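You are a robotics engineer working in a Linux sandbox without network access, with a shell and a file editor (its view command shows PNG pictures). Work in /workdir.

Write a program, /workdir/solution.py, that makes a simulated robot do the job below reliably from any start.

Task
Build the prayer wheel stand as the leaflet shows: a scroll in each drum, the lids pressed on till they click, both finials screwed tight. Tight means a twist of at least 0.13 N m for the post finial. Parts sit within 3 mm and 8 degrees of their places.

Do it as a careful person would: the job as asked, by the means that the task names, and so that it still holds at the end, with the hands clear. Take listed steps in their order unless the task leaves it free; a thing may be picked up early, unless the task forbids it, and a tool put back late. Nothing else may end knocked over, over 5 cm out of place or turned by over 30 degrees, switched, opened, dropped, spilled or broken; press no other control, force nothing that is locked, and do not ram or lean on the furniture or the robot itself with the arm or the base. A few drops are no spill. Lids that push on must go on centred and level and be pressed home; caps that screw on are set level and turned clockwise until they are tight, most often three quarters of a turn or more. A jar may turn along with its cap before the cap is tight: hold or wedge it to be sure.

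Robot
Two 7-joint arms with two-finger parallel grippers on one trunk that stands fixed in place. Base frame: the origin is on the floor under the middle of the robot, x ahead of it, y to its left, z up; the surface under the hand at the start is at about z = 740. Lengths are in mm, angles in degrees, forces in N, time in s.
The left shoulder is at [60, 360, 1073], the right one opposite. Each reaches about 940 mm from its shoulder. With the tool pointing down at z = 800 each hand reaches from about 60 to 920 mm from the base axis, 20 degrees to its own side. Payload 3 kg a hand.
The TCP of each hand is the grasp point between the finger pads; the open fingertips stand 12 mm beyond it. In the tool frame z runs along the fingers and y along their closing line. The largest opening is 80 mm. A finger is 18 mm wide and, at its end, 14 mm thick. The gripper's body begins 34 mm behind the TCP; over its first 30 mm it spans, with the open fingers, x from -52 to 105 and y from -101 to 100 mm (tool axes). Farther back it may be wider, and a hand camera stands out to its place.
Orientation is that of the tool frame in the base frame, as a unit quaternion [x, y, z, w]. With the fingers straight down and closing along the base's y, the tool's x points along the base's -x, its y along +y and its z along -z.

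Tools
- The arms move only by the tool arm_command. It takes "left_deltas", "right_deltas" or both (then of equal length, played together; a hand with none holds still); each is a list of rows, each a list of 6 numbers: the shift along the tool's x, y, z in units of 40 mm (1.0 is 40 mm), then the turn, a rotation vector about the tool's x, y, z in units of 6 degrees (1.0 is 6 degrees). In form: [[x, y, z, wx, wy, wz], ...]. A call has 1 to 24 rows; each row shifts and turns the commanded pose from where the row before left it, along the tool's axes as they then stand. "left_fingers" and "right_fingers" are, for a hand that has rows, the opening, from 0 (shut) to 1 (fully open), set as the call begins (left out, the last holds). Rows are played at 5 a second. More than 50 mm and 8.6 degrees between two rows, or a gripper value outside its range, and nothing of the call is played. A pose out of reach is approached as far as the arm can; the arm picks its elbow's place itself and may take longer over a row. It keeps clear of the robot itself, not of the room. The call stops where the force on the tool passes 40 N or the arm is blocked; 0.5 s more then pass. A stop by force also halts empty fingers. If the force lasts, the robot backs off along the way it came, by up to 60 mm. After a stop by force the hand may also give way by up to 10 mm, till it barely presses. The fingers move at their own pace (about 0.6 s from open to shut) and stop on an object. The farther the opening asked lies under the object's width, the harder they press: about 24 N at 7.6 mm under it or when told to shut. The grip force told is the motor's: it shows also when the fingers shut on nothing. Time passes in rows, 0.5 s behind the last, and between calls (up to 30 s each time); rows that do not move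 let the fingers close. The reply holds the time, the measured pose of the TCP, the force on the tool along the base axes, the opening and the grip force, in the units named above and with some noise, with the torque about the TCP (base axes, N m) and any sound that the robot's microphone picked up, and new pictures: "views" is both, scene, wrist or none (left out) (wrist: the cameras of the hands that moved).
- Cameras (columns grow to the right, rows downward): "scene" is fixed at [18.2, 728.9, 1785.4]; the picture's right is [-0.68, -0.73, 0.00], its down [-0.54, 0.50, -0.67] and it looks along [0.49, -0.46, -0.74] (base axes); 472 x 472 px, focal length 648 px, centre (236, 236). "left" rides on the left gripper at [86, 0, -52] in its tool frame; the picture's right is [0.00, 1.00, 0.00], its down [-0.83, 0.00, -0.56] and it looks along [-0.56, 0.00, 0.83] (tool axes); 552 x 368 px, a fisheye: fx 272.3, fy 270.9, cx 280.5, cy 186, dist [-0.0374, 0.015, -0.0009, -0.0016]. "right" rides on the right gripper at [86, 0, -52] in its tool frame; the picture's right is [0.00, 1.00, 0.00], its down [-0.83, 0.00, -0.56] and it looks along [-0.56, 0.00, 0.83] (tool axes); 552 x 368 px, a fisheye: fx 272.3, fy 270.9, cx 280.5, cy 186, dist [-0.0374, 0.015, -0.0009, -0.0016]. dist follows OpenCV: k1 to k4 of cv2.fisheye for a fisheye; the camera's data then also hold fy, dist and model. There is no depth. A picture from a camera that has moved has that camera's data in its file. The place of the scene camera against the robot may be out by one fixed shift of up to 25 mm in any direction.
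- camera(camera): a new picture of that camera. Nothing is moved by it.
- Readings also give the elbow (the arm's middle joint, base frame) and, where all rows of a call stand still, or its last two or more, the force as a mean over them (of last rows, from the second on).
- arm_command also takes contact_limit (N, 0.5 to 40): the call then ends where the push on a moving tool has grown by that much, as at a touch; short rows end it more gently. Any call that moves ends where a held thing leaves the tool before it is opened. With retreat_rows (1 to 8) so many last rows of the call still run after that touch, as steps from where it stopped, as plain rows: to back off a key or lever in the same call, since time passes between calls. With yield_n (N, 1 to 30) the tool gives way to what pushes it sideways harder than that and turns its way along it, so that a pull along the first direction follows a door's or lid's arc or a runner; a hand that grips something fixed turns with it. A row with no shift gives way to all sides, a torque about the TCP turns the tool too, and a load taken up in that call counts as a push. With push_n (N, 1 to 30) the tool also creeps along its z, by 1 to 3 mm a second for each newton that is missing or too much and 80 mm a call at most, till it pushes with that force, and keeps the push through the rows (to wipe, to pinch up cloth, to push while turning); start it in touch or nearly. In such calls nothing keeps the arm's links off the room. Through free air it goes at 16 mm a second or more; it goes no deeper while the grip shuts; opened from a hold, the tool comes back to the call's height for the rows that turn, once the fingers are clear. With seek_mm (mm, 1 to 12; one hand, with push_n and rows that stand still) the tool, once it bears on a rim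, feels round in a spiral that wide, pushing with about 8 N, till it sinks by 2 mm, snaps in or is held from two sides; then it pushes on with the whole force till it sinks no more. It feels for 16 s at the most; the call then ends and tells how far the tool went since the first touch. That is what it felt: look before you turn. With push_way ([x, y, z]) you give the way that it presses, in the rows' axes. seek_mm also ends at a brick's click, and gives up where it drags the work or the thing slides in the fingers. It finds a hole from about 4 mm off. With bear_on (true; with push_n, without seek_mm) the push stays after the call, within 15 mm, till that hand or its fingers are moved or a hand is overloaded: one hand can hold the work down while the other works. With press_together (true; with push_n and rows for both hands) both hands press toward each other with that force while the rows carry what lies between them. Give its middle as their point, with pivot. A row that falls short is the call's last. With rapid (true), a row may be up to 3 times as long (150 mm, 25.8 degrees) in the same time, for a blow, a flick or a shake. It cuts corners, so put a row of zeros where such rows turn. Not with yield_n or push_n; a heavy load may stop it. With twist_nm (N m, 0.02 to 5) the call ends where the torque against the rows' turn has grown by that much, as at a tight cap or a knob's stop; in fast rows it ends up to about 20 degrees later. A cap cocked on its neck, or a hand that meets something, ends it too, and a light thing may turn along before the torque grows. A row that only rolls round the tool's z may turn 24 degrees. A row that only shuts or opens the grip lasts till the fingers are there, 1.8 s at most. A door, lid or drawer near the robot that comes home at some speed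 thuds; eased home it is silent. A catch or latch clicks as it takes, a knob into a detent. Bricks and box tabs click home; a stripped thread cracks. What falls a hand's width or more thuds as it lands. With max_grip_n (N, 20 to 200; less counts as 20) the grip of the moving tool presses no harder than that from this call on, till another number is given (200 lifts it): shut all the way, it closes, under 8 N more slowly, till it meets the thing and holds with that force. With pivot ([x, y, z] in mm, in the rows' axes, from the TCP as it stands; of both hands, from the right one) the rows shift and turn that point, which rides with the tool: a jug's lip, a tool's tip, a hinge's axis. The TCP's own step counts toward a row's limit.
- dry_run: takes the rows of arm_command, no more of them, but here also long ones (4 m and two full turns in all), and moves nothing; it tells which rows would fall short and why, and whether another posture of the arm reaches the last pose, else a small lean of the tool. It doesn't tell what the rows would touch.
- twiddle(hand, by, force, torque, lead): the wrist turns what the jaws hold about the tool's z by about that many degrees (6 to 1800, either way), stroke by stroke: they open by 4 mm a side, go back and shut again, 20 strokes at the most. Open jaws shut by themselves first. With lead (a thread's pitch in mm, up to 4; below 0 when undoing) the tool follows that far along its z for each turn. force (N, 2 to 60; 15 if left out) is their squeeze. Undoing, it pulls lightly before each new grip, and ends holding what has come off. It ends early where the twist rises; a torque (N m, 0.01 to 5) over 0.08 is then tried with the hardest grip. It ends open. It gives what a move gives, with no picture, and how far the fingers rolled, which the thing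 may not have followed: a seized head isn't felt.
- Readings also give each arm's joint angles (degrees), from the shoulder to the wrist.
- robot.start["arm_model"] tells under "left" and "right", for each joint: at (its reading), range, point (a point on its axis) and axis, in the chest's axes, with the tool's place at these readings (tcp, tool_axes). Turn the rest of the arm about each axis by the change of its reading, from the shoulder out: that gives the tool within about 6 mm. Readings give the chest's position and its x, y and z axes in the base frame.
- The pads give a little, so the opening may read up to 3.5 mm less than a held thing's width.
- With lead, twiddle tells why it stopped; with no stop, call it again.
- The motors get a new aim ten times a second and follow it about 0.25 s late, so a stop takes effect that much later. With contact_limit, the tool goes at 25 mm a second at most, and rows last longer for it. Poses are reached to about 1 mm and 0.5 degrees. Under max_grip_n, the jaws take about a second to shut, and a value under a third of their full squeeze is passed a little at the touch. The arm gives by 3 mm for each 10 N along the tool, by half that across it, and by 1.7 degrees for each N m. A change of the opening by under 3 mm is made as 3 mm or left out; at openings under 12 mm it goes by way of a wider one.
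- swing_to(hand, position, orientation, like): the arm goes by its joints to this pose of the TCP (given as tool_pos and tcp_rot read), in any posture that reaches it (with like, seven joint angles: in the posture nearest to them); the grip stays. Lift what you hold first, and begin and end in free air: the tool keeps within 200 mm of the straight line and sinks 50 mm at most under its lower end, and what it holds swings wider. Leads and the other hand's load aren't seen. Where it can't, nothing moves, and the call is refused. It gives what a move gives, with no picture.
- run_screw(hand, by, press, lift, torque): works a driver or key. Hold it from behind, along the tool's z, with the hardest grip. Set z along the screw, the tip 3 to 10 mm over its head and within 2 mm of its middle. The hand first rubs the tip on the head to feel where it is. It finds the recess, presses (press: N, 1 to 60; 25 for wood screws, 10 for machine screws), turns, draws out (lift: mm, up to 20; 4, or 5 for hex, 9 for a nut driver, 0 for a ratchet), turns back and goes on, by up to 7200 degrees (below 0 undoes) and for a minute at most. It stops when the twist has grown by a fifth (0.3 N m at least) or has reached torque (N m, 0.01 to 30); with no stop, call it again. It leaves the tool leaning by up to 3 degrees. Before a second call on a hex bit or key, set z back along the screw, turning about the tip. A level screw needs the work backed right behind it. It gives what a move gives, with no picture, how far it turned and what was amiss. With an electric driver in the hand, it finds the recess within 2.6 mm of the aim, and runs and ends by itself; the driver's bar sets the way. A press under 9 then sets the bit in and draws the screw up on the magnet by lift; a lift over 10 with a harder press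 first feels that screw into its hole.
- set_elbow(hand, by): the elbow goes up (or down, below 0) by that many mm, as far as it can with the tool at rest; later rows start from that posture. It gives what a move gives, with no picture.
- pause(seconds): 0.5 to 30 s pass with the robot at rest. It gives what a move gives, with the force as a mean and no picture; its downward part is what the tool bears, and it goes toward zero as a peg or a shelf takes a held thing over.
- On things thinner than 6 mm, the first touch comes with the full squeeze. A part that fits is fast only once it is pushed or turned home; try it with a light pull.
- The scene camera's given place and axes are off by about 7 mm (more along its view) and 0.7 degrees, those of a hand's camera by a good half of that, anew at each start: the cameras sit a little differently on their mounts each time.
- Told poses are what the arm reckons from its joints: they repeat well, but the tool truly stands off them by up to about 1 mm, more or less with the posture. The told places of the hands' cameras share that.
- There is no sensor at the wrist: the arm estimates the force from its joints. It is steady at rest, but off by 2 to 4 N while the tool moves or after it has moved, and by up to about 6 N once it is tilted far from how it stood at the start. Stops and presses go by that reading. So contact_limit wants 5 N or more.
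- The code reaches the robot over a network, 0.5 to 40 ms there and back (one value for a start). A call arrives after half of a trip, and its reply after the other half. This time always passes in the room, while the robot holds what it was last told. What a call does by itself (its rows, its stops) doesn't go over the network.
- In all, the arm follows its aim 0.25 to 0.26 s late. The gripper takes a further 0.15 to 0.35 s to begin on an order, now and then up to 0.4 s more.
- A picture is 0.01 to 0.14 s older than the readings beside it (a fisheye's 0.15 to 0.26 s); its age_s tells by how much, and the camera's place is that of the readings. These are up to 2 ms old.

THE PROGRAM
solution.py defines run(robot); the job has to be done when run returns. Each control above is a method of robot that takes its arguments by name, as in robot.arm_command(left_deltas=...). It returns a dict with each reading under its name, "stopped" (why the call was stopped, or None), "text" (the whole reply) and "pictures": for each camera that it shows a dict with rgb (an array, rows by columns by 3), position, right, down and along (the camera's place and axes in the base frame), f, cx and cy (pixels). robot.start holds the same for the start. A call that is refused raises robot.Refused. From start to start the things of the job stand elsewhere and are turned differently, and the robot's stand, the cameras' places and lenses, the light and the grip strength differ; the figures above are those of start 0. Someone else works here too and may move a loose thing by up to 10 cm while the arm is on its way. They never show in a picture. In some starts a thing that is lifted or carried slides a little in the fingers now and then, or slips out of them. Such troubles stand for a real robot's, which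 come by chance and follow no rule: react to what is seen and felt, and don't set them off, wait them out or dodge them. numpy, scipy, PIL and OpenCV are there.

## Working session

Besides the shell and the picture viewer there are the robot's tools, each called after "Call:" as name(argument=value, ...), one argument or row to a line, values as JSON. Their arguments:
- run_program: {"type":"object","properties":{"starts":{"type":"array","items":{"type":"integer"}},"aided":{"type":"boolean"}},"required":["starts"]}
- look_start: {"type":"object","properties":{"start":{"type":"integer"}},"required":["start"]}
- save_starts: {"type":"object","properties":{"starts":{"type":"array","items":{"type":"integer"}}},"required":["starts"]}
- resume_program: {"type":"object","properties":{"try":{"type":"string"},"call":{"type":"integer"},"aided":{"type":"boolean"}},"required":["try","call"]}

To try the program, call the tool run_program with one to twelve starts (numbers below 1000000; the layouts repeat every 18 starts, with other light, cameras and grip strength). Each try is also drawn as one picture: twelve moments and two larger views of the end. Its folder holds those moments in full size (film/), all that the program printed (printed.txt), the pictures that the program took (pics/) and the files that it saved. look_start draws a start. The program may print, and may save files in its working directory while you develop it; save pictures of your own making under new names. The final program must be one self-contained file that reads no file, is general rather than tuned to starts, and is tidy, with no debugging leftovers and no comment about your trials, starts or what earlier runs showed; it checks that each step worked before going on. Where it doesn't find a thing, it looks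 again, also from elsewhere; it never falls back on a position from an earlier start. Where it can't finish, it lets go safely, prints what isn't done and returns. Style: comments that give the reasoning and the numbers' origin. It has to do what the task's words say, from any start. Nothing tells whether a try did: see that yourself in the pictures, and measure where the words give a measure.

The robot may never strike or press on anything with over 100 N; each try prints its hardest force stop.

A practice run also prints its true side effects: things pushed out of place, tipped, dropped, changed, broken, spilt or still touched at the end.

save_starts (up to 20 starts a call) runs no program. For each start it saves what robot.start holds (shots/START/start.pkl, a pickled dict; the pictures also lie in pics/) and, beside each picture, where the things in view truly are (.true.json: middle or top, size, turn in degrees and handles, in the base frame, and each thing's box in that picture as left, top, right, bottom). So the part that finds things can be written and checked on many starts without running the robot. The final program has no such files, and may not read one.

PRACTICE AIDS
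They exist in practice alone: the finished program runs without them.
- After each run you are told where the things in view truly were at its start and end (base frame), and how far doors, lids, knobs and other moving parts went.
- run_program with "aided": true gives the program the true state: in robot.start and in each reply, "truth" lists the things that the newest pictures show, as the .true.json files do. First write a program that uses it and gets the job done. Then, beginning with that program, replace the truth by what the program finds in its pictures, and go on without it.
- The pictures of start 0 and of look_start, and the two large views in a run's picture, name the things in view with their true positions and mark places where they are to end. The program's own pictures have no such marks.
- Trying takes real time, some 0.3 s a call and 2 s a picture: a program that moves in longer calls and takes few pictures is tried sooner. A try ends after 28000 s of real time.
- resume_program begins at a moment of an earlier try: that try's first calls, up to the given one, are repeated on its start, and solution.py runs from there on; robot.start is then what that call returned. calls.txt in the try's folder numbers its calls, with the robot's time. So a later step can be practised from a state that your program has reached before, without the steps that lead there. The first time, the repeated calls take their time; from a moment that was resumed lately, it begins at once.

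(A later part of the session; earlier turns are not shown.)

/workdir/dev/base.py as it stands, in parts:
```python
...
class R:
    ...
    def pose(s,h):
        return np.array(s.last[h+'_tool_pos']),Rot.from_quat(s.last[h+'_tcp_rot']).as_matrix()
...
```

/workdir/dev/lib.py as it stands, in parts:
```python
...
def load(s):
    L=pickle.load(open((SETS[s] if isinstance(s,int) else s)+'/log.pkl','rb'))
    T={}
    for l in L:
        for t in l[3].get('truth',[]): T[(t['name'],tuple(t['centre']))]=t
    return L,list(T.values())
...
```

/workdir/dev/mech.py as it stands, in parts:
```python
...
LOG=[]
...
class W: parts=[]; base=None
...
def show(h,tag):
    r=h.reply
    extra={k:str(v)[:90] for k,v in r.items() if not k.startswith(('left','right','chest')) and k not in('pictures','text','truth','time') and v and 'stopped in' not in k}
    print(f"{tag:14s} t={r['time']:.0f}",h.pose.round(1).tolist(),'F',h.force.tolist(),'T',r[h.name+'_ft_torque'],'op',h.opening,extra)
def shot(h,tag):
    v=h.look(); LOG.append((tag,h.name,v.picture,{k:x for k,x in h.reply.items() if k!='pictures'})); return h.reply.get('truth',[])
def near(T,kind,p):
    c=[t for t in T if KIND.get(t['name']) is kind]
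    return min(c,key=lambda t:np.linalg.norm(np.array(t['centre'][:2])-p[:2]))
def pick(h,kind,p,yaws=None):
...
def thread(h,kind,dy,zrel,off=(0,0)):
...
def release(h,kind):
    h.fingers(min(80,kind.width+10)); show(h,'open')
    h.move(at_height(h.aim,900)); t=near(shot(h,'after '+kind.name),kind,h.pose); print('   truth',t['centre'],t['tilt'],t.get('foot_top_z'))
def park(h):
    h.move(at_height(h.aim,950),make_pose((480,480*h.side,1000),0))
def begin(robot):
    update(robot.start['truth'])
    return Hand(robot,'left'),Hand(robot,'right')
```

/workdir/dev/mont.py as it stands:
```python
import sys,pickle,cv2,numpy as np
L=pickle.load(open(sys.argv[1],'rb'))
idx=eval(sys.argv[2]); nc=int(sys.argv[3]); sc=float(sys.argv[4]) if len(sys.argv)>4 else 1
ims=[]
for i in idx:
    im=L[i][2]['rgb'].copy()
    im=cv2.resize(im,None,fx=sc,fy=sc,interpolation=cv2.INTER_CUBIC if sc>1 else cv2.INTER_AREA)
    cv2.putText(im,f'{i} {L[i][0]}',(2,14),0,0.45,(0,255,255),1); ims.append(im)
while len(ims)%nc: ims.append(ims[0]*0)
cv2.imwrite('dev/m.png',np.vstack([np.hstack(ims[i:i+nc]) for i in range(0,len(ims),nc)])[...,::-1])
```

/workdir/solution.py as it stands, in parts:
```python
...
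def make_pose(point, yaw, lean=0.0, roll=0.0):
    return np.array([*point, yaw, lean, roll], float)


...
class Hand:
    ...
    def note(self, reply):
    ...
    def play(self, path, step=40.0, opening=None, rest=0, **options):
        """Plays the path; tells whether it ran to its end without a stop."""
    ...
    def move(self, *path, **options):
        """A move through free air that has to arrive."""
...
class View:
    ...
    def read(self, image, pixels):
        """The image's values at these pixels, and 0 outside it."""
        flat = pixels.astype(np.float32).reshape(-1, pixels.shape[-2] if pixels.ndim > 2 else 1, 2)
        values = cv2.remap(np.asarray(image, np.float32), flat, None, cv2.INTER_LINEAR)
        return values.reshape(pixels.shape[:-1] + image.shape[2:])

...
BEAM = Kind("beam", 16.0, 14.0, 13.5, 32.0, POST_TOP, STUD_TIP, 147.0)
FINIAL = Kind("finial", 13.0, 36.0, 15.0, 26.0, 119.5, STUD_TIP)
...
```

```bash
cd /workdir; cut -c1-170 runs/015_start0/printed.txt | head -28; python3 - <<'E'
import pickle,numpy as np
L=pickle.load(open('runs/015_start0/log.pkl','rb'))
print([(i,l[0]) for i,l in enumerate(L)])
E
python3 dev/mont.py runs/015_start0/log.pkl "[10,11,13,15,17,18,23,24,25]" 3 0.9;  tail -1 runs/015_start0/calls.txt
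```

```text
push 12        t=325 [702.4, 150.8, 843.5, -90.3, -0.1, 0.1] F [-2.3, 0.5, 10.6] T [-0.02, 0.25, 0.01] op 17.2 {}
push 18        t=327 [702.5, 150.5, 842.0, -90.3, -0.1, 0.1] F [-5.2, 1.3, 17.3] T [0.03, 0.36, 0.01] op 17.2 {'heard': 'snap'}
open           t=331 [702.4, 150.5, 842.2, -90.3, -0.1, 0.1] F [-0.2, 0.6, 0.7] T [0.02, 0.17, 0.06] op 28.1 {}
   truth [702.0, 150.0, 829.0] 0 [816.0, 841.0]
grasp [ 635. -243.  766.   12.    0.    0.] 20.0
grip lid       t=347 [635.2, -242.4, 766.4, 11.4, 0.0, 0.1] F [1.2, 1.1, 1.9] T [-0.18, 0.09, 0.08] op 18.3 {}
hover          t=356 [700.8, 77.6, 887.4, 90.1, 0.1, 0.1] F [0.0, -1.1, 0.3] T [-0.06, 0.14, 0.12] op 18.3 {}
   truth [701.0, 77.0, 873.0] 0
down           t=358 [701.4, 78.5, 843.6, 90.1, 0.1, 0.1] F [-0.2, 0.7, -0.7] T [-0.14, -0.04, 0.2] op 18.3 {'stopped': 'stopped in row 11 (right hand): the force on the 
   truth [701.0, 77.0, 830.0] 0
push 12        t=361 [702.1, 78.8, 843.4, 90.0, 0.3, -0.2] F [-0.8, 0.1, 12.0] T [-0.14, 0.11, 0.04] op 18.3 {}
push 18        t=363 [701.8, 79.2, 842.5, 90.0, 0.3, -0.2] F [-1.4, -1.1, 16.8] T [-0.1, 0.15, -0.24] op 18.3 {'heard': 'snap'}
open           t=366 [701.7, 79.1, 842.6, 90.0, 0.3, -0.3] F [0.0, 0.4, -0.6] T [0.01, -0.03, -0.1] op 28.1 {}
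   truth [702.0, 78.0, 829.0] 0 [816.0, 841.0]
grip finial    t=384 [510.6, 214.4, 753.0, -18.1, -0.0, 0.0] F [-0.4, -0.8, 1.5] T [0.0, 0.14, 0.08] op 26.1 {}
held finial [510.4, 214.7, 829.0, -18.1, -0.0, 0.0] [520.0, 210.0, 829.0] 122.0 89 [816.0, 842.0]
relayed [559.7, 520.6, 829.6, -180.0, -0.0, 0.0] [551.0, 514.0, 753.0] 81.0 90 [737.0, 768.0]
grip lean finial t=412 [551.5, 513.5, 757.0, 0.3, 29.9, -0.2] F [1.0, -0.7, 0.8] T [0.29, 0.3, 0.02] op 24.6 {}
held lean [550.9, 514.0, 830.1, 0.3, 29.9, -0.2] [552.0, 514.0, 826.0] 88.0 90 [810.0, 842.0]
turned [559.8, 519.1, 830.4, -0.0, -52.0, 0.3] [556.0, 519.0, 829.0] 17.0 8 [809.0, 849.0]
8.881222776128084
set            t=422 [560.0, 518.9, 760.0, -0.0, -52.0, 0.3] F [0.0, 3.1, -3.0] T [-0.34, 0.51, 0.4] op 24.6 {'stopped': 'stopped in row 10 (left hand): the force on the 
set [560.0, 519.1, 760.8, -0.0, -52.0, 0.3] [557.0, 519.0, 760.0] 17.0 0 [742.0, 778.0]
stood [559.8, 521.4, 851.0, 0.2, -0.1, -0.3] [557.0, 519.0, 758.0] 17.0 0 [740.0, 776.0]
grip finial    t=442 [709.3, -98.4, 753.6, -43.1, -0.1, -0.0] F [0.9, -0.2, -1.5] T [-0.1, 0.48, 0.0] op 25.4 {}
held finial [710.4, -98.5, 830.3, -43.1, -0.1, -0.0] [703.0, -92.0, 829.0] -138.0 90 [816.0, 843.0]
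relayed [620.2, 419.2, 829.8, 0.2, -0.2, -0.1] [606.0, 418.0, 750.0] -145.0 111 [729.0, 771.0]
grip lean finial t=466 [606.2, 418.3, 757.6, -0.1, 30.3, -0.1] F [1.7, -1.2, 0.3] T [0.27, 0.14, 0.02] op 24.6 {}
[(0, 'pressed'), (1, 'after lid'), (2, 'pre lid'), (3, 'at lid'), (4, 'held lid'), (5, 'over lid'), (6, 'hover lid'), (7, 'in lid'), (8, 'pressed'), (9, 'after lid'), (10, 'pre finial'), (11, 'at finial'), (12, 'held finial'), (13, 'relayed'), (14, 'pre lean finial'), (15, 'at lean finial'), (16, 'held lean'), (17, 'turned'), (18, 'set'), (19, 'stood'), (20, 'pre finial'), (21, 'at finial'), (22, 'held finial'), (23, 'relayed'), (24, 'pre lean finial'), (25, 'at lean finial'), (26, 'held lean'), (27, 'turned'), (28, 'set'), (29, 'stood'), (30, 'pre beam end'), (31, 'at beam end'), (32, 'end lifted'), (33, 'slid')]
302 503.0 s arm_command
```

View /workdir/dev/m.png

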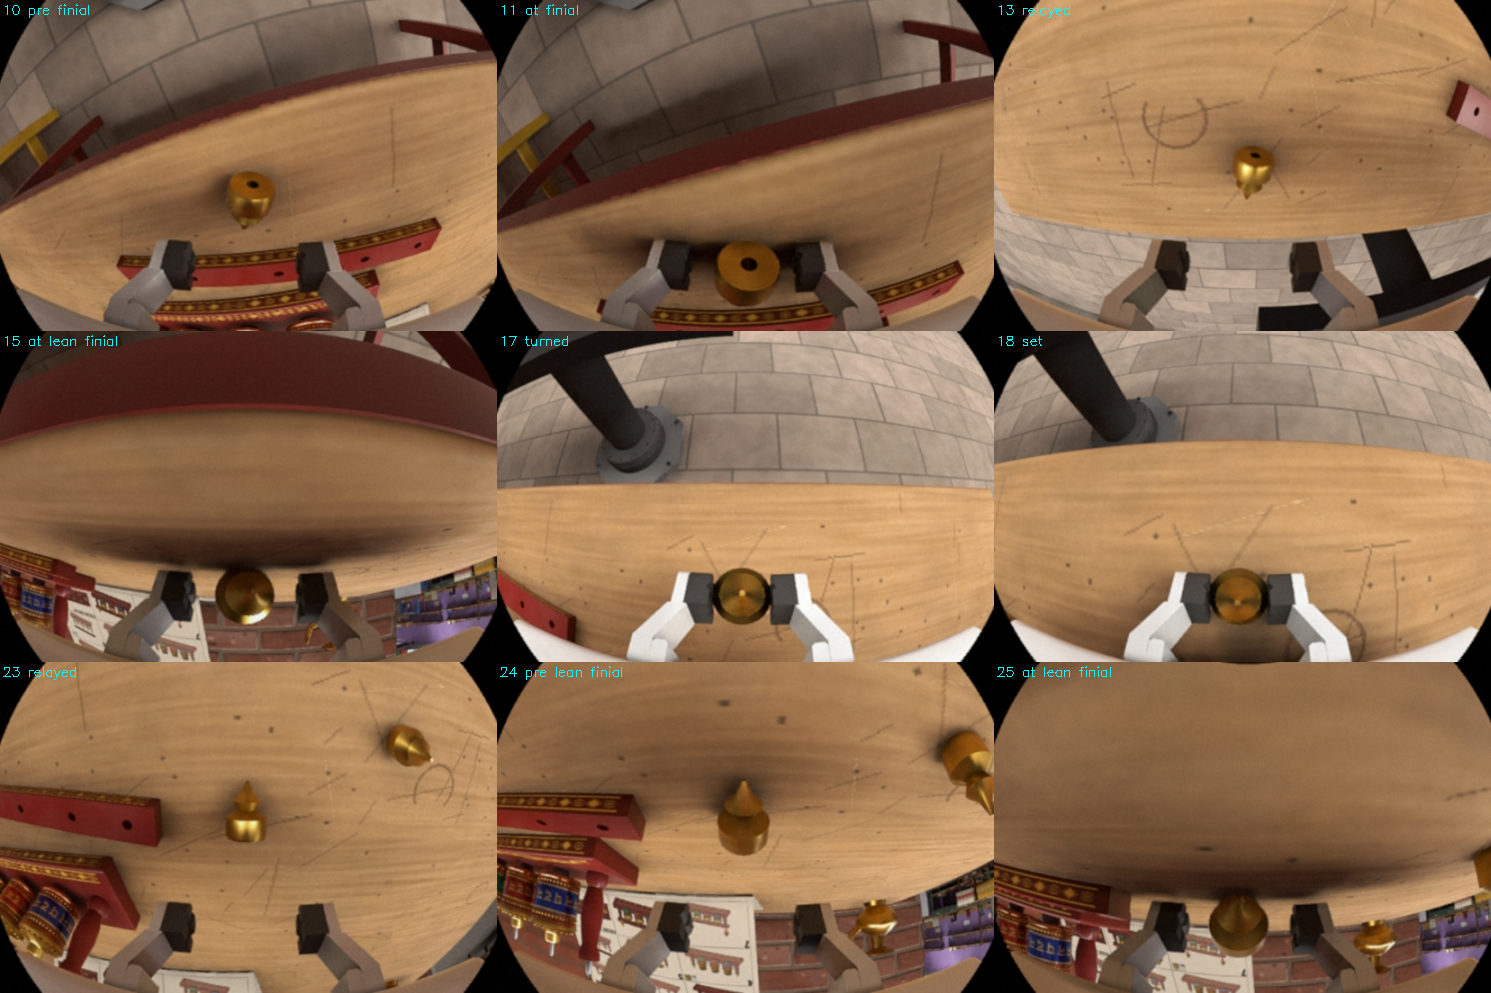

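```bash
cd /workdir
cat > dev/r4.py <<'E'
def run(robot):
    L,R=begin(robot)
    W.base=np.array([701,150,805.])
    try:
        pick(L,BEAM,(547,211),[-98]); thread(L,BEAM,0,855); release(L,BEAM)
        for p,dy,off in (((557,519),125,(0,0)),((623,421),-125,(1,0))):
            h=L
            pick(h,FINIAL,p); thread(h,FINIAL,dy,870,off)
            for i in range(3):
                r=robot.twiddle(hand='left',by=1080,force=20,torque=0.17,lead=1.5); h.note(r); h.aim=h.pose.copy(); show(h,'twiddle')
                print({k:v for k,v in r.items() if not k.startswith(('left','right','chest')) and k not in('pictures','truth','text')})
                t=near(shot(h,'twiddled'),FINIAL,h.pose); print(t['centre'],t['yaw'],t['tilt'],t['foot_top_z'],[(t['centre'],t['yaw']) for t in h.reply['truth'] if 'base' in t['name']])
                if i==0: print(r['text'][-600:])
                if r['stopped']: break
            release(h,FINIAL)
        park(L)
    finally:
        pickle.dump(LOG,open('log.pkl','wb'))
E
cat src/[1-4]*.py dev/mech.py dev/r4.py > solution.py; python3 -c "exec(open('solution.py').read())"
```

```text
(no output)
```

Call:
resume_program(
  try="015_start0",
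  call=302,
  aided=true,
)

```text
start 0: the program ran to its end; ended at 971 s after 81 calls; force stops 0; side effects: none; picture: runs/016_start0/film.png
truly, at the start (base frame, mm): shell bearing ring middle [627.0, -77.0, 744.0], turned 99.0 degrees; blue prayer drum middle [709.0, 390.0, 765.0], turned 55.0 degrees; mantra scroll middle [545.0, 516.0, 760.0], turned 3.0 degrees; shell bearing ring middle [710.0, -243.0, 744.0], turned 15.0 degrees; red prayer drum middle [598.0, 441.0, 765.0], turned 6.0 degrees; mantra scroll middle [511.0, 401.0, 760.0], turned -148.0 degrees; shell bearing ring middle [624.0, -29.0, 744.0], turned -44.0 degrees; green prayer drum middle [697.0, 509.0, 765.0], turned 130.0 degrees; mantra scroll middle [818.0, 416.0, 760.0], turned 158.0 degrees; top beam middle [597.0, 211.0, 747.0], turned -98.0 degrees; drum lid middle [802.0, 124.0, 753.0], turned 165.0 degrees; drum lid middle [635.0, -243.0, 753.0], turned 95.0 degrees; drum lid middle [625.0, -162.0, 753.0], turned 113.0 degrees; post finial middle [520.0, 211.0, 753.0], turned -18.0 degrees; post finial middle [703.0, -91.0, 753.0], turned 137.0 degrees; wheel stand base middle [700.0, 150.0, 805.0], turned -90.0 degrees
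truly, at the end (base frame, mm): blue prayer drum middle [703.0, 221.0, 796.0], turned -70.0 degrees; red prayer drum middle [699.0, 150.0, 796.0], turned -95.0 degrees; green prayer drum middle [696.0, 77.0, 796.0], turned 20.0 degrees; top beam middle [699.0, 148.0, 853.0], turned -92.0 degrees; drum lid middle [703.0, 221.0, 829.0], turned -89.0 degrees; drum lid middle [696.0, 77.0, 829.0], turned 170.0 degrees; drum lid middle [699.0, 150.0, 829.0], turned 63.0 degrees; post finial middle [693.0, 24.0, 878.0], turned -123.0 degrees
 28.9, 884.8, -89.8, -0.0, -0.2] F [1.1, 2.1, -0.4] T [-0.4, 0.35, 0.1] op 24.2 {'stopped': 'stopped in row 4 (left hand): the force on the tool changed by as much as was asked; the c'}
seek           t=790 [695.2, 25.1, 879.7, -89.8, 0.1, 0.2] F [6.6, -2.0, 6.2] T [0.0, 0.49, 0.03] op 23.8 {'the left tool went since the first touch': '[-7.3, -4.4, -5.1]'}
time: 790.5
left_tool_pos: [695.2, 25.1, 879.7]
left_tcp_rot: [0.706, 0.708, 0.001, 0.002]
left_forc
down           t=791 [694.8, 25.2, 879.7, -89.8, 0.1, 0.2] F [3.7, -1.5, -0.5] T [-0.22, 0.32, 0.1] op 23.8 {'stopped': 'stopped in row 2 (left hand): the force on the tool changed by as much as was asked; the c'}
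   truth [695.0, 24.0, 884.0] 0
twiddle        t=855 [693.2, 26.4, 875.6, -190.7, -0.2, -0.4] F [1.0, -0.3, -1.5] T [-0.1, 0.27, 0.13] op 37.4 {'fingers rolled': '1000.0', 'strokes': '7'}
{'stopped': None, 'time': 855.4, 'fingers rolled': 1000.0, 'strokes': 7}
[693.0, 26.0, 881.0] -31.0 0 [863.0, 899.0] [([698.0, 151.0, 805.0], -93.0)]
_opening: 37.4
left_grip_force: 0.1
left_joint angles: [11.4, 44.3, 21.0, 85.2, -18.6, 53.9, -152.8]
left_elbow: [325.2, 277.0, 1244.8]
right_tool_pos: [480.6, -479.2, 1000.4]
right_tcp_rot: [0.001, 1.0, 0.001, -0.001]
right_force: [0.4, 0.6, 1.1]
right_mean force: [0.66, 0.25, 1.12]
right_ft_torque: [-0.16, 0.17, 0.03]
right_opening: 28.1
right_grip_force: 0.1
right_joint angles: [-14.4, -13.4, -1.4, 144.8, -0.3, 48.7, -15.5]
right_elbow: [66.1, -364.1, 1399.9]
chest position: [-0.1, 0.0, 1073.0]
chest axes: [[1.0, 0.0, 0.0], [0.0, 1.0, 0.0], [0.0, 0.0, 1.0]]
fingers rolled: 1000.0
strokes: 7
twiddle        t=918 [694.9, 22.8, 872.3, -240.5, -0.6, -0.1] F [-0.8, 0.0, 0.2] T [0.02, -0.17, 0.03] op 38.6 {'fingers rolled': '950.0', 'strokes': '6'}
{'stopped': None, 'time': 918.0, 'fingers rolled': 950.0, 'strokes': 6}
[692.0, 24.0, 879.0] 102.0 0 [861.0, 897.0] [([698.0, 148.0, 805.0], -93.0)]
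twiddle        t=954 [692.6, 24.6, 872.4, -403.1, -0.1, -0.0] F [0.6, 1.2, -0.8] T [-0.08, 0.25, -0.06] op 38.2 {'stopped': 'the twist at the wrist rose to the torque asked for', 'fingers rolled': '209.0', 'strokes': '4'}
{'stopped': 'the twist at the wrist rose to the torque asked for', 'time': 954.3, 'fingers rolled': 209.0, 'strokes': 4}
[693.0, 24.0, 878.0] -123.0 0 [860.0, 896.0] [([699.0, 149.0, 805.0], -93.0)]
open           t=957 [692.6, 24.6, 872.4, -403.1, -0.1, -0.0] F [0.6, 1.2, -0.8] T [-0.08, 0.26, -0.06] op 35.5 {}
   truth [693.0, 24.0, 878.0] 0 [860.0, 896.0]
```

```bash
cd /workdir; grep -v '^left_\|^right_\|^chest\|^time\|^strokes\|^fingers\|^_' runs/016_start0/printed.txt | cut -c1-220 | head -36; python3 - <<'E'
import pickle,numpy as np
L=pickle.load(open('runs/016_start0/log.pkl','rb'))
print([(i,l[0]) for i,l in enumerate(L)])
E
python3 dev/mont.py runs/016_start0/log.pkl "[1,3,4,6,8,10,11,12,15]" 3 0.9
```

```text
grasp [547. 211. 754. -98.   0.   0.] 15.7
grip beam      t=510 [547.0, 210.5, 754.0, -98.0, -0.0, 0.0] F [2.6, -1.1, 1.1] T [0.14, 0.51, 0.1] op 32.0 {}
hover          t=517 [701.2, 150.1, 889.8, -90.0, -0.0, 0.0] F [-0.6, 0.5, -1.6] T [-0.07, 0.2, 0.11] op 32.0 {}
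   truth [701.0, 149.0, 883.0] 0
down           t=520 [701.3, 149.6, 859.7, -90.0, 0.2, 0.0] F [0.8, -1.1, 0.4] T [-0.01, 0.24, 0.11] op 32.0 {'stopped': 'stopped in row 7 (left hand): the force on the tool changed by as much as was asked; the c'}
   truth [701.0, 149.0, 853.0] 0
open           t=523 [701.3, 149.6, 859.7, -90.0, 0.2, 0.0] F [0.7, -1.3, 0.8] T [0.08, 0.25, 0.1] op 41.7 {}
   truth [701.0, 149.0, 853.0] 0 [846.0, 860.0]
grasp [557. 519. 755. -12.   0.   0.] 19.6
grip finial    t=535 [556.6, 519.0, 754.6, -12.0, -0.1, 0.1] F [0.7, 1.1, -0.5] T [-0.23, 0.28, 0.0] op 25.0 {}
hover          t=544 [701.0, 275.0, 891.5, -90.1, 0.1, 0.2] F [0.7, -0.3, -1.3] T [0.12, 0.37, -0.05] op 24.6 {}
   truth [701.0, 273.0, 895.0] 0
down           t=545 [701.0, 275.9, 880.7, -90.1, 0.1, 0.2] F [0.6, 0.2, 2.5] T [0.05, 0.23, 0.4] op 24.2 {'stopped': 'stopped in row 4 (left hand): the force on the tool changed by as much as was asked; the c'}
seek           t=562 [700.2, 276.6, 879.4, -91.1, 0.1, 0.1] F [-1.2, 2.5, 8.3] T [-0.15, 0.36, 0.15] op 24.2 {'the left tool went since the first touch': '[-0.9, 1.0, -1.4]'}
down           t=563 [700.2, 276.6, 879.4, -90.5, 0.1, 0.2] F [1.7, 0.7, 0.1] T [0.0, 0.58, 0.1] op 23.8 {'stopped': 'stopped in row 2 (left hand): the force on the tool changed by as much as was asked; the c'}
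   truth [700.0, 275.0, 884.0] 0
twiddle        t=628 [700.5, 275.8, 876.3, -230.8, 0.4, -0.2] F [-0.6, 0.9, -0.1] T [-0.16, 0.31, 0.1] op 37.8 {'fingers rolled': '1040.0', 'strokes': '7'}
{'stopped': None, 'time': 628.2, 'fingers rolled': 1040.0, 'strokes': 7}
[700.0, 276.0, 881.0] -30.0 0 [863.0, 899.0] [([700.0, 151.0, 805.0], -90.0)]
ing: 37.8
twiddle        t=691 [699.2, 276.1, 873.9, -231.4, -0.4, -0.5] F [0.2, 1.9, 1.5] T [-0.26, 0.07, 0.06] op 38.2 {'fingers rolled': '900.0', 'strokes': '6'}
{'stopped': None, 'time': 691.0, 'fingers rolled': 900.0, 'strokes': 6}
[701.0, 277.0, 879.0] 148.0 0 [861.0, 897.0] [([700.0, 152.0, 805.0], -90.0)]
twiddle        t=734 [699.4, 277.0, 873.1, -396.0, 0.4, 0.1] F [0.4, 0.5, -0.3] T [0.13, 0.36, 0.23] op 37.8 {'stopped': 'the twist at the wrist rose to the torque asked for', 'fingers rolled': '199.0', 'strokes': '5'}
{'stopped': 'the twist at the wrist rose to the torque asked for', 'time': 734.5, 'fingers rolled': 199.0, 'strokes': 5}
[703.0, 280.0, 878.0] -70.0 0 [860.0, 896.0] [([701.0, 155.0, 805.0], -91.0)]
open           t=737 [699.4, 277.0, 873.1, -396.0, 0.4, -0.0] F [0.3, 0.6, -0.3] T [0.13, 0.36, 0.24] op 35.1 {}
   truth [703.0, 280.0, 878.0] 0 [860.0, 896.0]
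grasp [623. 421. 755.   6.   0.   0.] 20.0
moved [623. 421. 755.] [615. 419. 758.]
grasp [615. 419. 755.   6.   0.   0.] 20.0
grip finial    t=763 [614.5, 419.0, 754.8, 6.1, -0.1, 0.0] F [1.2, 0.6, 0.9] T [-0.02, 0.26, 0.19] op 24.2 {}
hover          t=772 [702.1, 29.3, 890.8, -89.8, -0.0, -0.2] F [0.6, 0.3, 1.0] T [-0.13, 0.17, 0.08] op 24.2 {}
   truth [702.0, 29.0, 894.0] 0
down           t=773 [701.9, 28.9, 884.8, -89.8, -0.0, -0.2] F [1.1, 2.1, -0.4] T [-0.4, 0.35, 0.1] op 24.2 {'stopped': 'stopped in row 4 (left hand): the force on the tool changed by as much as was asked; the c'}
seek           t=790 [695.2, 25.1, 879.7, -89.8, 0.1, 0.2] F [6.6, -2.0, 6.2] T [0.0, 0.49, 0.03] op 23.8 {'the left tool went since the first touch': '[-7.3, -4.4, -5.1]'}
[(0, 'pre beam'), (1, 'at beam'), (2, 'held beam'), (3, 'over beam'), (4, 'hover beam'), (5, 'in beam'), (6, 'after beam'), (7, 'pre finial'), (8, 'at finial'), (9, 'held finial'), (10, 'over finial'), (11, 'hover finial'), (12, 'in finial'), (13, 'twiddled'), (14, 'twiddled'), (15, 'twiddled'), (16, 'after finial'), (17, 'pre finial'), (18, 'pre finial'), (19, 'at finial'), (20, 'held finial'), (21, 'over finial'), (22, 'hover finial'), (23, 'in finial'), (24, 'twiddled'), (25, 'twiddled'), (26, 'twiddled'), (27, 'after finial')]
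```

View /workdir/dev/m.png

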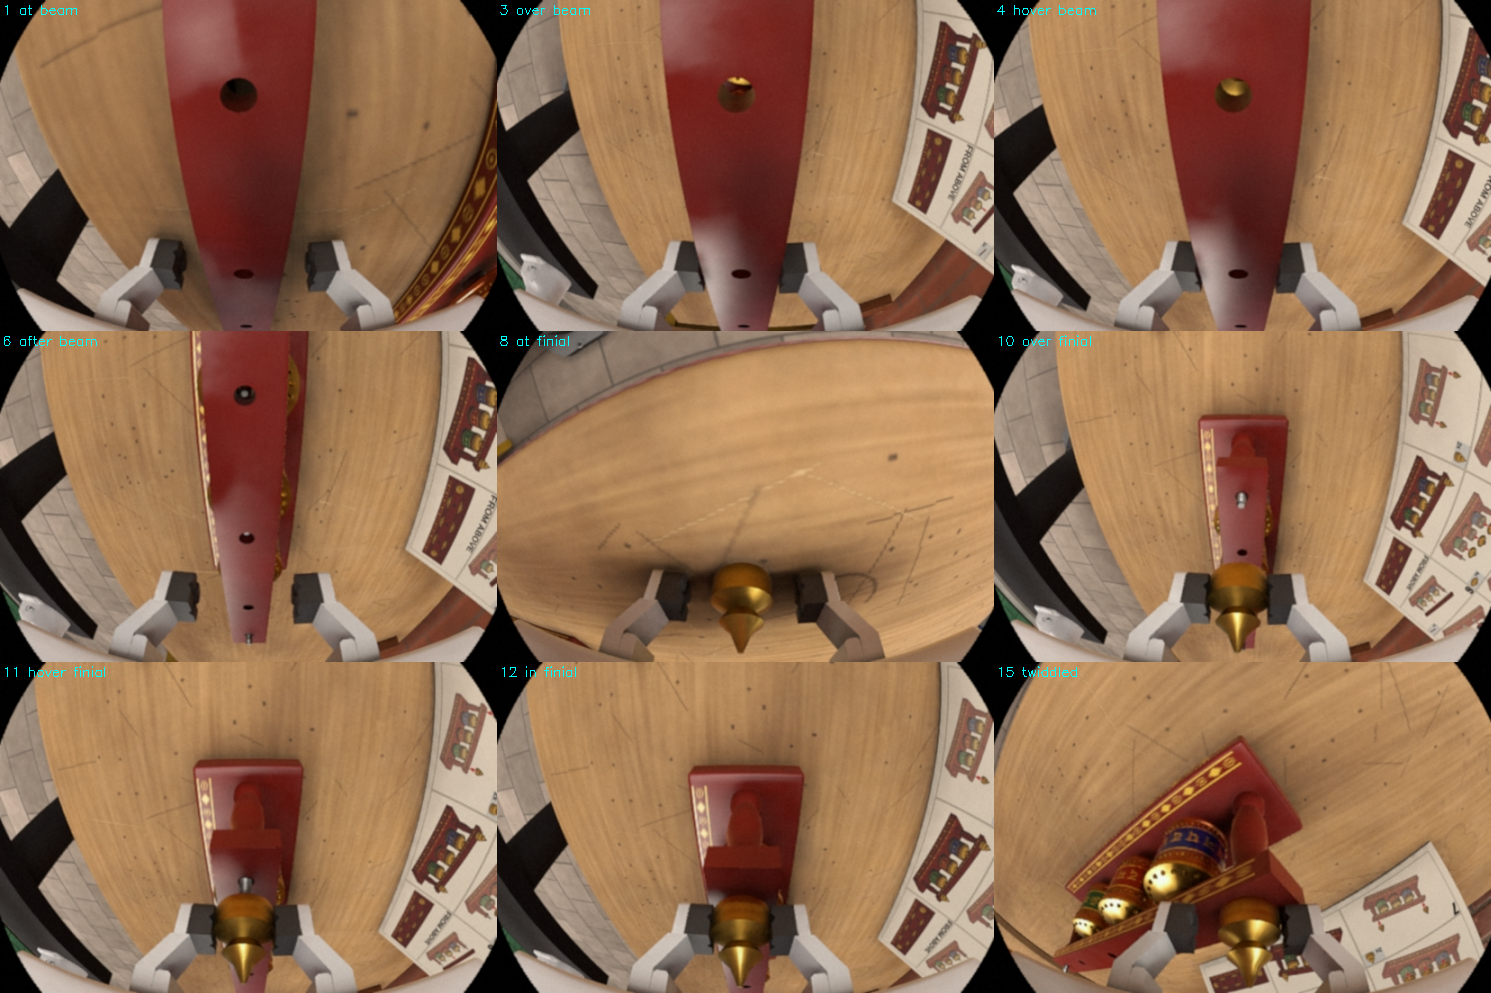

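```bash
cd /workdir
tail -12 runs/016_start0/calls.txt | tr '\n' ';'
cat > dev/r5.py <<'E'
def run(robot):
    L,R=begin(robot); h=L
    L.aim[3]=L.pose[3]
    def state(tag):
        T=shot(h,'t'); t=near(T,FINIAL,h.pose); b=[t for t in T if 'base' in t['name']]
        print(tag,'finial',t['centre'],t['yaw'],t['foot_top_z'],'base',[(t['centre'],t['yaw']) for t in b],h.pose.round(1).tolist())
    h.move(make_pose((693,24,950),-90),opening=40); h.move(make_pose((693,24,875),-90),step=10); state('start')
    for by,tq in ((-20,0.08),(-20,0.13),(90,0.10),(90,0.13),(90,0.17),(90,0.21),(90,0.26),(90,0.32),(90,0.4),(90,0.5)):
        r=robot.twiddle(hand='left',by=by,force=20,torque=tq); h.note(r); h.aim=h.pose.copy()
        print(by,tq,{k:v for k,v in r.items() if not k.startswith(('left','right','chest')) and k not in('pictures','truth','text')})
        state('   ')
        t=near(h.reply['truth'],FINIAL,h.pose); h.move(make_pose((*t['centre'][:2],875),h.aim[3]))
E
cat src/[1-4]*.py dev/mech.py dev/r5.py > solution.py; python3 -c "exec(open('solution.py').read())"
```

```text
372 856.3 s arm_command;373 918.0 s twiddle;374 918.9 s arm_command;375 954.3 s twiddle;376 955.3 s arm_command;377 957.2 s arm_command;378 957.9 s arm_command;379 958.8 s arm_command;380 964.3 s arm_command;381 965.9 s arm_command;382 966.6 s arm_command;383 971.1 s arm_command;
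```

Call:
resume_program(
  try="016_start0",
  call=383,
  aided=true,
)

```text
start 0: the program ran to its end; ended at 850 s after 36 calls; force stops 0; side effects: pw finial0 is still touched; picture: runs/017_start0/film.png
truly, at the start (base frame, mm): shell bearing ring middle [627.0, -77.0, 744.0], turned 99.0 degrees; blue prayer drum middle [709.0, 390.0, 765.0], turned 55.0 degrees; mantra scroll middle [545.0, 516.0, 760.0], turned 3.0 degrees; shell bearing ring middle [710.0, -243.0, 744.0], turned 15.0 degrees; red prayer drum middle [598.0, 441.0, 765.0], turned 6.0 degrees; mantra scroll middle [511.0, 401.0, 760.0], turned -148.0 degrees; shell bearing ring middle [624.0, -29.0, 744.0], turned -44.0 degrees; green prayer drum middle [697.0, 509.0, 765.0], turned 130.0 degrees; mantra scroll middle [818.0, 416.0, 760.0], turned 158.0 degrees; top beam middle [597.0, 211.0, 747.0], turned -98.0 degrees; drum lid middle [802.0, 124.0, 753.0], turned 165.0 degrees; drum lid middle [635.0, -243.0, 753.0], turned 95.0 degrees; drum lid middle [625.0, -162.0, 753.0], turned 113.0 degrees; post finial middle [520.0, 211.0, 753.0], turned -18.0 degrees; post finial middle [703.0, -91.0, 753.0], turned 137.0 degrees; wheel stand base middle [700.0, 150.0, 805.0], turned -90.0 degrees
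truly, at the end (base frame, mm): blue prayer drum middle [681.0, 427.0, 796.0], turned -64.0 degrees; shell bearing ring middle [690.0, 284.0, 766.0], turned 99.0 degrees; red prayer drum middle [686.0, 355.0, 796.0], turned -89.0 degrees; green prayer drum middle [691.0, 283.0, 796.0], turned 27.0 degrees; top beam middle [685.0, 356.0, 853.0], turned -86.0 degrees; drum lid middle [681.0, 427.0, 829.0], turned -82.0 degrees; drum lid middle [691.0, 283.0, 829.0], turned 176.0 degrees; drum lid middle [686.0, 355.0, 829.0], turned 70.0 degrees; post finial middle [676.0, 481.0, 878.0], turned -90.0 degrees; post finial middle [615.0, 419.0, 758.0], turned -16.0 degrees; wheel stand base middle [685.0, 356.0, 805.0], turned -86.0 degrees; leaflet middle [994.0, 229.0, 873.0], turned -82.0 degrees
878.0] -99.0 [860.0, 896.0] base [([689.0, 149.0, 805.0], -94.0)] [692.5, 24.0, 874.8, -89.8, -0.2, 0.2]
-20 0.08 {'stopped': None, 'time': 812.4, 'fingers rolled': -20.0, 'strokes': 1}
    finial [700.0, 272.0, 878.0] -96.0 [860.0, 896.0] base [([696.0, 147.0, 805.0], -92.0)] [692.4, 23.2, 874.7, -69.8, -0.2, 0.1]
-20 0.13 {'stopped': 'the jaws are shut, and hold nothing', 'time': 817.5, 'fingers rolled': 0.0, 'strokes': 0}
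    finial [699.0, 295.0, 878.0] -95.0 [860.0, 896.0] base [([697.0, 170.0, 805.0], -91.0)] [701.1, 272.0, 874.6, -70.0, 0.3, 0.0]
90 0.1 {'stopped': 'the jaws are shut, and hold nothing', 'time': 821.9, 'fingers rolled': 0.0, 'strokes': 0}
    finial [697.0, 316.0, 878.0] -94.0 [860.0, 896.0] base [([696.0, 191.0, 805.0], -90.0)] [699.4, 293.8, 874.6, -69.8, -0.2, 0.1]
90 0.13 {'stopped': 'the jaws are shut, and hold nothing', 'time': 825.5, 'fingers rolled': 0.0, 'strokes': 0}
    finial [694.0, 337.0, 878.0] -94.0 [860.0, 896.0] base [([695.0, 212.0, 805.0], -90.0)] [696.5, 314.8, 874.8, -69.8, -0.2, 0.1]
90 0.17 {'stopped': 'the jaws are shut, and hold nothing', 'time': 829.1, 'fingers rolled': 0.0, 'strokes': 0}
    finial [693.0, 358.0, 878.0] -93.0 [860.0, 896.0] base [([694.0, 233.0, 805.0], -89.0)] [695.1, 336.0, 875.1, -69.8, 0.5, -0.1]
90 0.21 {'stopped': 'the jaws are shut, and hold nothing', 'time': 832.8, 'fingers rolled': 0.0, 'strokes': 0}
    finial [691.0, 379.0, 878.0] -93.0 [860.0, 896.0] base [([694.0, 254.0, 805.0], -89.0)] [693.1, 357.7, 874.6, -69.9, -0.2, 0.1]
90 0.26 {'stopped': 'the jaws are shut, and hold nothing', 'time': 836.4, 'fingers rolled': 0.0, 'strokes': 0}
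    finial [688.0, 400.0, 878.0] -92.0 [860.0, 896.0] base [([693.0, 275.0, 805.0], -88.0)] [690.9, 377.9, 874.8, -69.9, -0.2, 0.1]
90 0.32 {'stopped': 'the jaws are shut, and hold nothing', 'time': 840.1, 'fingers rolled': 0.0, 'strokes': 0}
    finial [685.0, 421.0, 878.0] -91.0 [860.0, 896.0] base [([691.0, 296.0, 805.0], -87.0)] [688.4, 399.4, 875.3, -69.9, 0.1, -0.3]
90 0.4 {'stopped': 'the jaws are shut, and hold nothing', 'time': 843.7, 'fingers rolled': 0.0, 'strokes': 0}
    finial [681.0, 441.0, 878.0] -91.0 [860.0, 896.0] base [([689.0, 316.0, 805.0], -87.0)] [684.4, 419.9, 875.1, -69.6, 0.4, 0.3]
90 0.5 {'stopped': 'the jaws are shut, and hold nothing', 'time': 847.4, 'fingers rolled': 0.0, 'strokes': 0}
    finial [679.0, 461.0, 878.0] -90.0 [860.0, 896.0] base [([687.0, 337.0, 805.0], -86.0)] [682.0, 440.1, 875.4, -69.6, -0.1, 0.1]
```

```bash
cd /workdir
cat > dev/r5.py <<'E'
def run(robot):
    L,R=begin(robot); h=L
    W.base=np.array([701,150,805.])
    pick(L,BEAM,(547,211),[-98]); thread(L,BEAM,0,855); release(L,BEAM)
    pick(h,FINIAL,(557,519)); a=W.base[:2]+[0,125]
    h.move(make_pose((*a,940),-90),make_pose((*a,892),-90),step=25)
    h.play([make_pose((*a,870),-90)],step=3,contact_limit=6); show(h,'down'); assert h.pose[2]<882.5
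    def state(tag):
        T=shot(h,'t'); t=near(T,FINIAL,h.pose); b=[t for t in T if 'base' in t['name']]
        print(tag,'finial',t['centre'],t['yaw'],t['foot_top_z'],'base',[(t['centre'],t['yaw']) for t in b],h.pose.round(1).tolist()); return t
    state('start')
    def tw(by,tq,**k):
        r=robot.twiddle(hand='left',by=by,force=20,torque=tq,**k); h.note(r); h.aim=h.pose.copy()
        print(by,tq,{k:v for k,v in r.items() if not k.startswith(('left','right','chest')) and k not in('pictures','truth','text')})
        t=state('   '); h.move(make_pose((*t['centre'][:2],h.aim[2]),-90)); return r
    for i in range(3):
        if tw(1800,0.06,lead=1.0)['stopped']: break
    for by,tq in ((90,0.10),(90,0.13),(90,0.17),(-20,0.10),(-20,0.13),(90,0.21),(90,0.26),(90,0.32),(90,0.4),(90,0.5)):
        tw(by,tq)
E
cat src/[1-4]*.py dev/mech.py dev/r5.py > solution.py; python3 -c "exec(open('solution.py').read())"
```

```text
(no output)
```

Call:
resume_program(
  try="015_start0",
  call=302,
  aided=true,
)

```text
start 0: the program crashed; ended at 544 s after 29 calls; force stops 0; side effects: pw finial0 is still touched; picture: runs/018_start0/film.png
truly, at the start (base frame, mm): shell bearing ring middle [627.0, -77.0, 744.0], turned 99.0 degrees; blue prayer drum middle [709.0, 390.0, 765.0], turned 55.0 degrees; mantra scroll middle [545.0, 516.0, 760.0], turned 3.0 degrees; shell bearing ring middle [710.0, -243.0, 744.0], turned 15.0 degrees; red prayer drum middle [598.0, 441.0, 765.0], turned 6.0 degrees; mantra scroll middle [511.0, 401.0, 760.0], turned -148.0 degrees; shell bearing ring middle [624.0, -29.0, 744.0], turned -44.0 degrees; green prayer drum middle [697.0, 509.0, 765.0], turned 130.0 degrees; mantra scroll middle [818.0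, 416.0, 760.0], turned 158.0 degrees; top beam middle [597.0, 211.0, 747.0], turned -98.0 degrees; drum lid middle [802.0, 124.0, 753.0], turned 165.0 degrees; drum lid middle [635.0, -243.0, 753.0], turned 95.0 degrees; drum lid middle [625.0, -162.0, 753.0], turned 113.0 degrees; post finial middle [520.0, 211.0, 753.0], turned -18.0 degrees; post finial middle [703.0, -91.0, 753.0], turned 137.0 degrees; wheel stand base middle [700.0, 150.0, 805.0], turned -90.0 degrees
truly, at the end (base frame, mm): shell bearing ring middle [702.0, 149.0, 766.0], turned -17.0 degrees; blue prayer drum middle [702.0, 221.0, 796.0], turned -68.0 degrees; shell bearing ring middle [701.0, 77.0, 766.0], turned 95.0 degrees; red prayer drum middle [702.0, 150.0, 796.0], turned -93.0 degrees; shell bearing ring middle [701.0, 221.0, 766.0], turned -55.0 degrees; green prayer drum middle [702.0, 78.0, 796.0], turned 23.0 degrees; top beam middle [701.0, 149.0, 853.0], turned -90.0 degrees; drum lid middle [702.0, 221.0, 829.0], turned -86.0 degrees; drum lid middle [702.0, 78.0, 829.0], turned 173.0 degrees; drum lid middle [702.0, 150.0, 829.0], turned 66.0 degrees; post finial middle [701.0, 274.0, 887.0], turned -63.0 degrees; post finial middle [615.0, 419.0, 758.0], turned -16.0 degrees; wheel stand base middle [701.0, 149.0, 805.0], turned -90.0 degrees; leaflet middle [994.0, 229.0, 873.0], turned -82.0 degrees
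grasp [547. 211. 754. -98.   0.   0.] 15.7
grip beam      t=510 [547.0, 210.4, 753.7, -98.0, 0.1, -0.1] F [2.6, -1.0, 1.5] T [0.3, 0.52, 0.16] op 32.0 {}
hover          t=519 [701.2, 149.5, 889.2, -89.8, -0.1, 0.2] F [1.1, -0.1, -2.2] T [-0.14, 0.33, 0.1] op 32.0 {}
   truth [701.0, 149.0, 883.0] 0
down           t=521 [701.7, 149.8, 859.5, -89.8, -0.1, 0.2] F [0.7, 0.3, 1.6] T [-0.08, 0.43, 0.06] op 32.0 {'stopped': 'stopped in row 7 (left hand): the force on the tool changed by as much as was asked; the c'}
   truth [702.0, 149.0, 853.0] 0
open           t=524 [701.5, 149.8, 859.6, -89.9, -0.2, -0.1] F [-0.1, -0.1, 1.2] T [0.01, 0.34, 0.12] op 41.7 {}
   truth [701.0, 149.0, 853.0] 0 [846.0, 860.0]
grasp [557. 519. 755. -12.   0.   0.] 19.6
grip finial    t=536 [557.1, 518.8, 755.5, -12.5, -0.3, -0.3] F [-0.7, 0.5, -0.5] T [-0.09, 0.3, 0.05] op 25.0 {}
down           t=544 [701.5, 274.8, 884.1, -90.0, -0.1, 0.1] F [0.0, 2.1, -1.3] T [-0.03, 0.21, 0.01] op 24.6 {'stopped': 'stopped in row 5 (left hand): the force on the tool changed by as much as was asked; the c'}
Traceback (most recent call last):
  File "solution.py", line 396, in run
    h.play([make_pose((*a,870),-90)],step=3,contact_limit=6); show(h,'down'); assert h.pose[2]<882.5
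                                                                                     ^^^^^^^^^^^^^^^
AssertionError
```

```bash
cd /workdir; python3 - <<'E'
s=open('dev/r5.py').read()
s=s.replace("; assert h.pose[2]<882.5","""
    if h.pose[2]>882.5:
        h.play([h.aim],rest=3,push_n=6,seek_mm=3); show(h,'seek'); h.aim=h.pose.copy()
    assert h.pose[2]<882.5""")
open('dev/r5.py','w').write(s)
E
cat src/[1-4]*.py dev/mech.py dev/r5.py > solution.py; python3 -c "exec(open('solution.py').read())"
```

```text
(no output)
```

Call:
resume_program(
  try="015_start0",
  call=302,
  aided=true,
)

```text
start 0: the program ran to its end; ended at 905 s after 71 calls; force stops 0; side effects: none; picture: runs/019_start0/film.png
truly, at the start (base frame, mm): shell bearing ring middle [627.0, -77.0, 744.0], turned 99.0 degrees; blue prayer drum middle [709.0, 390.0, 765.0], turned 55.0 degrees; mantra scroll middle [545.0, 516.0, 760.0], turned 3.0 degrees; shell bearing ring middle [710.0, -243.0, 744.0], turned 15.0 degrees; red prayer drum middle [598.0, 441.0, 765.0], turned 6.0 degrees; mantra scroll middle [511.0, 401.0, 760.0], turned -148.0 degrees; shell bearing ring middle [624.0, -29.0, 744.0], turned -44.0 degrees; green prayer drum middle [697.0, 509.0, 765.0], turned 130.0 degrees; mantra scroll middle [818.0, 416.0, 760.0], turned 158.0 degrees; top beam middle [597.0, 211.0, 747.0], turned -98.0 degrees; drum lid middle [802.0, 124.0, 753.0], turned 165.0 degrees; drum lid middle [635.0, -243.0, 753.0], turned 95.0 degrees; drum lid middle [625.0, -162.0, 753.0], turned 113.0 degrees; post finial middle [520.0, 211.0, 753.0], turned -18.0 degrees; post finial middle [703.0, -91.0, 753.0], turned 137.0 degrees; wheel stand base middle [700.0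, 150.0, 805.0], turned -90.0 degrees
truly, at the end (base frame, mm): blue prayer drum middle [696.0, 223.0, 796.0], turned -67.0 degrees; red prayer drum middle [698.0, 153.0, 796.0], turned -92.0 degrees; green prayer drum middle [699.0, 80.0, 796.0], turned 24.0 degrees; top beam middle [697.0, 152.0, 853.0], turned -89.0 degrees; drum lid middle [696.0, 223.0, 829.0], turned -85.0 degrees; drum lid middle [699.0, 80.0, 829.0], turned 174.0 degrees; drum lid middle [698.0, 153.0, 829.0], turned 67.0 degrees; post finial middle [694.0, 277.0, 878.0], turned -76.0 degrees; post finial middle [615.0, 419.0, 758.0], turned -16.0 degrees; wheel stand base middle [697.0, 152.0, 805.0], turned -89.0 degrees; leaflet middle [994.0, 229.0, 873.0], turned -82.0 degrees
kes': 6}
    finial [694.0, 277.0, 878.0] -10.0 [860.0, 896.0] base [([697.0, 152.0, 805.0], -89.0)] [694.2, 277.0, 876.4, -229.8, -0.1, -0.2]
90 0.1 {'stopped': 'the twist at the wrist rose to the torque asked for', 'time': 780.9, 'fingers rolled': 41.0, 'strokes': 2}
    finial [694.0, 277.0, 878.0] -71.0 [860.0, 896.0] base [([697.0, 152.0, 805.0], -89.0)] [693.3, 276.6, 876.4, -108.6, 0.1, -0.1]
90 0.13 {'stopped': 'the twist at the wrist rose to the torque asked for', 'time': 794.9, 'fingers rolled': 1.0, 'strokes': 2}
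    finial [694.0, 277.0, 878.0] -72.0 [860.0, 896.0] base [([697.0, 152.0, 805.0], -89.0)] [693.9, 277.0, 876.1, -90.2, 0.2, 0.0]
90 0.17 {'stopped': 'the twist at the wrist rose to the torque asked for', 'time': 808.6, 'fingers rolled': 2.0, 'strokes': 2}
    finial [694.0, 277.0, 878.0] -73.0 [860.0, 896.0] base [([697.0, 152.0, 805.0], -89.0)] [693.9, 276.8, 876.0, -93.1, 0.1, -0.1]
-20 0.1 {'stopped': 'the twist at the wrist rose to the torque asked for', 'time': 822.1, 'fingers rolled': -1.0, 'strokes': 2}
    finial [694.0, 277.0, 878.0] -70.0 [860.0, 896.0] base [([697.0, 152.0, 805.0], -89.0)] [693.9, 277.4, 875.8, -89.6, 0.2, -0.0]
-20 0.13 {'stopped': None, 'time': 836.9, 'fingers rolled': -20.0, 'strokes': 2}
    finial [694.0, 277.0, 878.0] -51.0 [860.0, 896.0] base [([697.0, 152.0, 805.0], -89.0)] [693.8, 277.4, 875.8, -70.7, 0.1, -0.1]
90 0.21 {'stopped': 'the twist at the wrist rose to the torque asked for', 'time': 854.0, 'fingers rolled': 42.0, 'strokes': 2}
    finial [694.0, 277.0, 878.0] -73.0 [860.0, 896.0] base [([697.0, 152.0, 805.0], -89.0)] [693.8, 276.9, 876.1, -106.5, -0.0, 0.0]
90 0.26 {'stopped': None, 'time': 865.0, 'fingers rolled': 90.0, 'strokes': 2}
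    finial [694.0, 277.0, 878.0] -75.0 [860.0, 896.0] base [([697.0, 152.0, 805.0], -89.0)] [693.7, 277.2, 876.2, -180.1, -0.2, -0.0]
90 0.32 {'stopped': None, 'time': 877.2, 'fingers rolled': 90.0, 'strokes': 2}
    finial [694.0, 277.0, 878.0] -75.0 [860.0, 896.0] base [([697.0, 152.0, 805.0], -89.0)] [693.8, 277.3, 876.5, -180.0, 0.2, -0.2]
90 0.4 {'stopped': None, 'time': 889.4, 'fingers rolled': 90.0, 'strokes': 2}
    finial [694.0, 277.0, 878.0] -75.0 [860.0, 896.0] base [([697.0, 152.0, 805.0], -89.0)] [694.1, 277.3, 876.3, -180.0, 0.2, 0.2]
90 0.5 {'stopped': None, 'time': 901.6, 'fingers rolled': 90.0, 'strokes': 2}
    finial [694.0, 277.0, 878.0] -76.0 [860.0, 896.0] base [([697.0, 152.0, 805.0], -89.0)] [694.0, 277.3, 876.3, -179.9, -0.6, 0.0]
```

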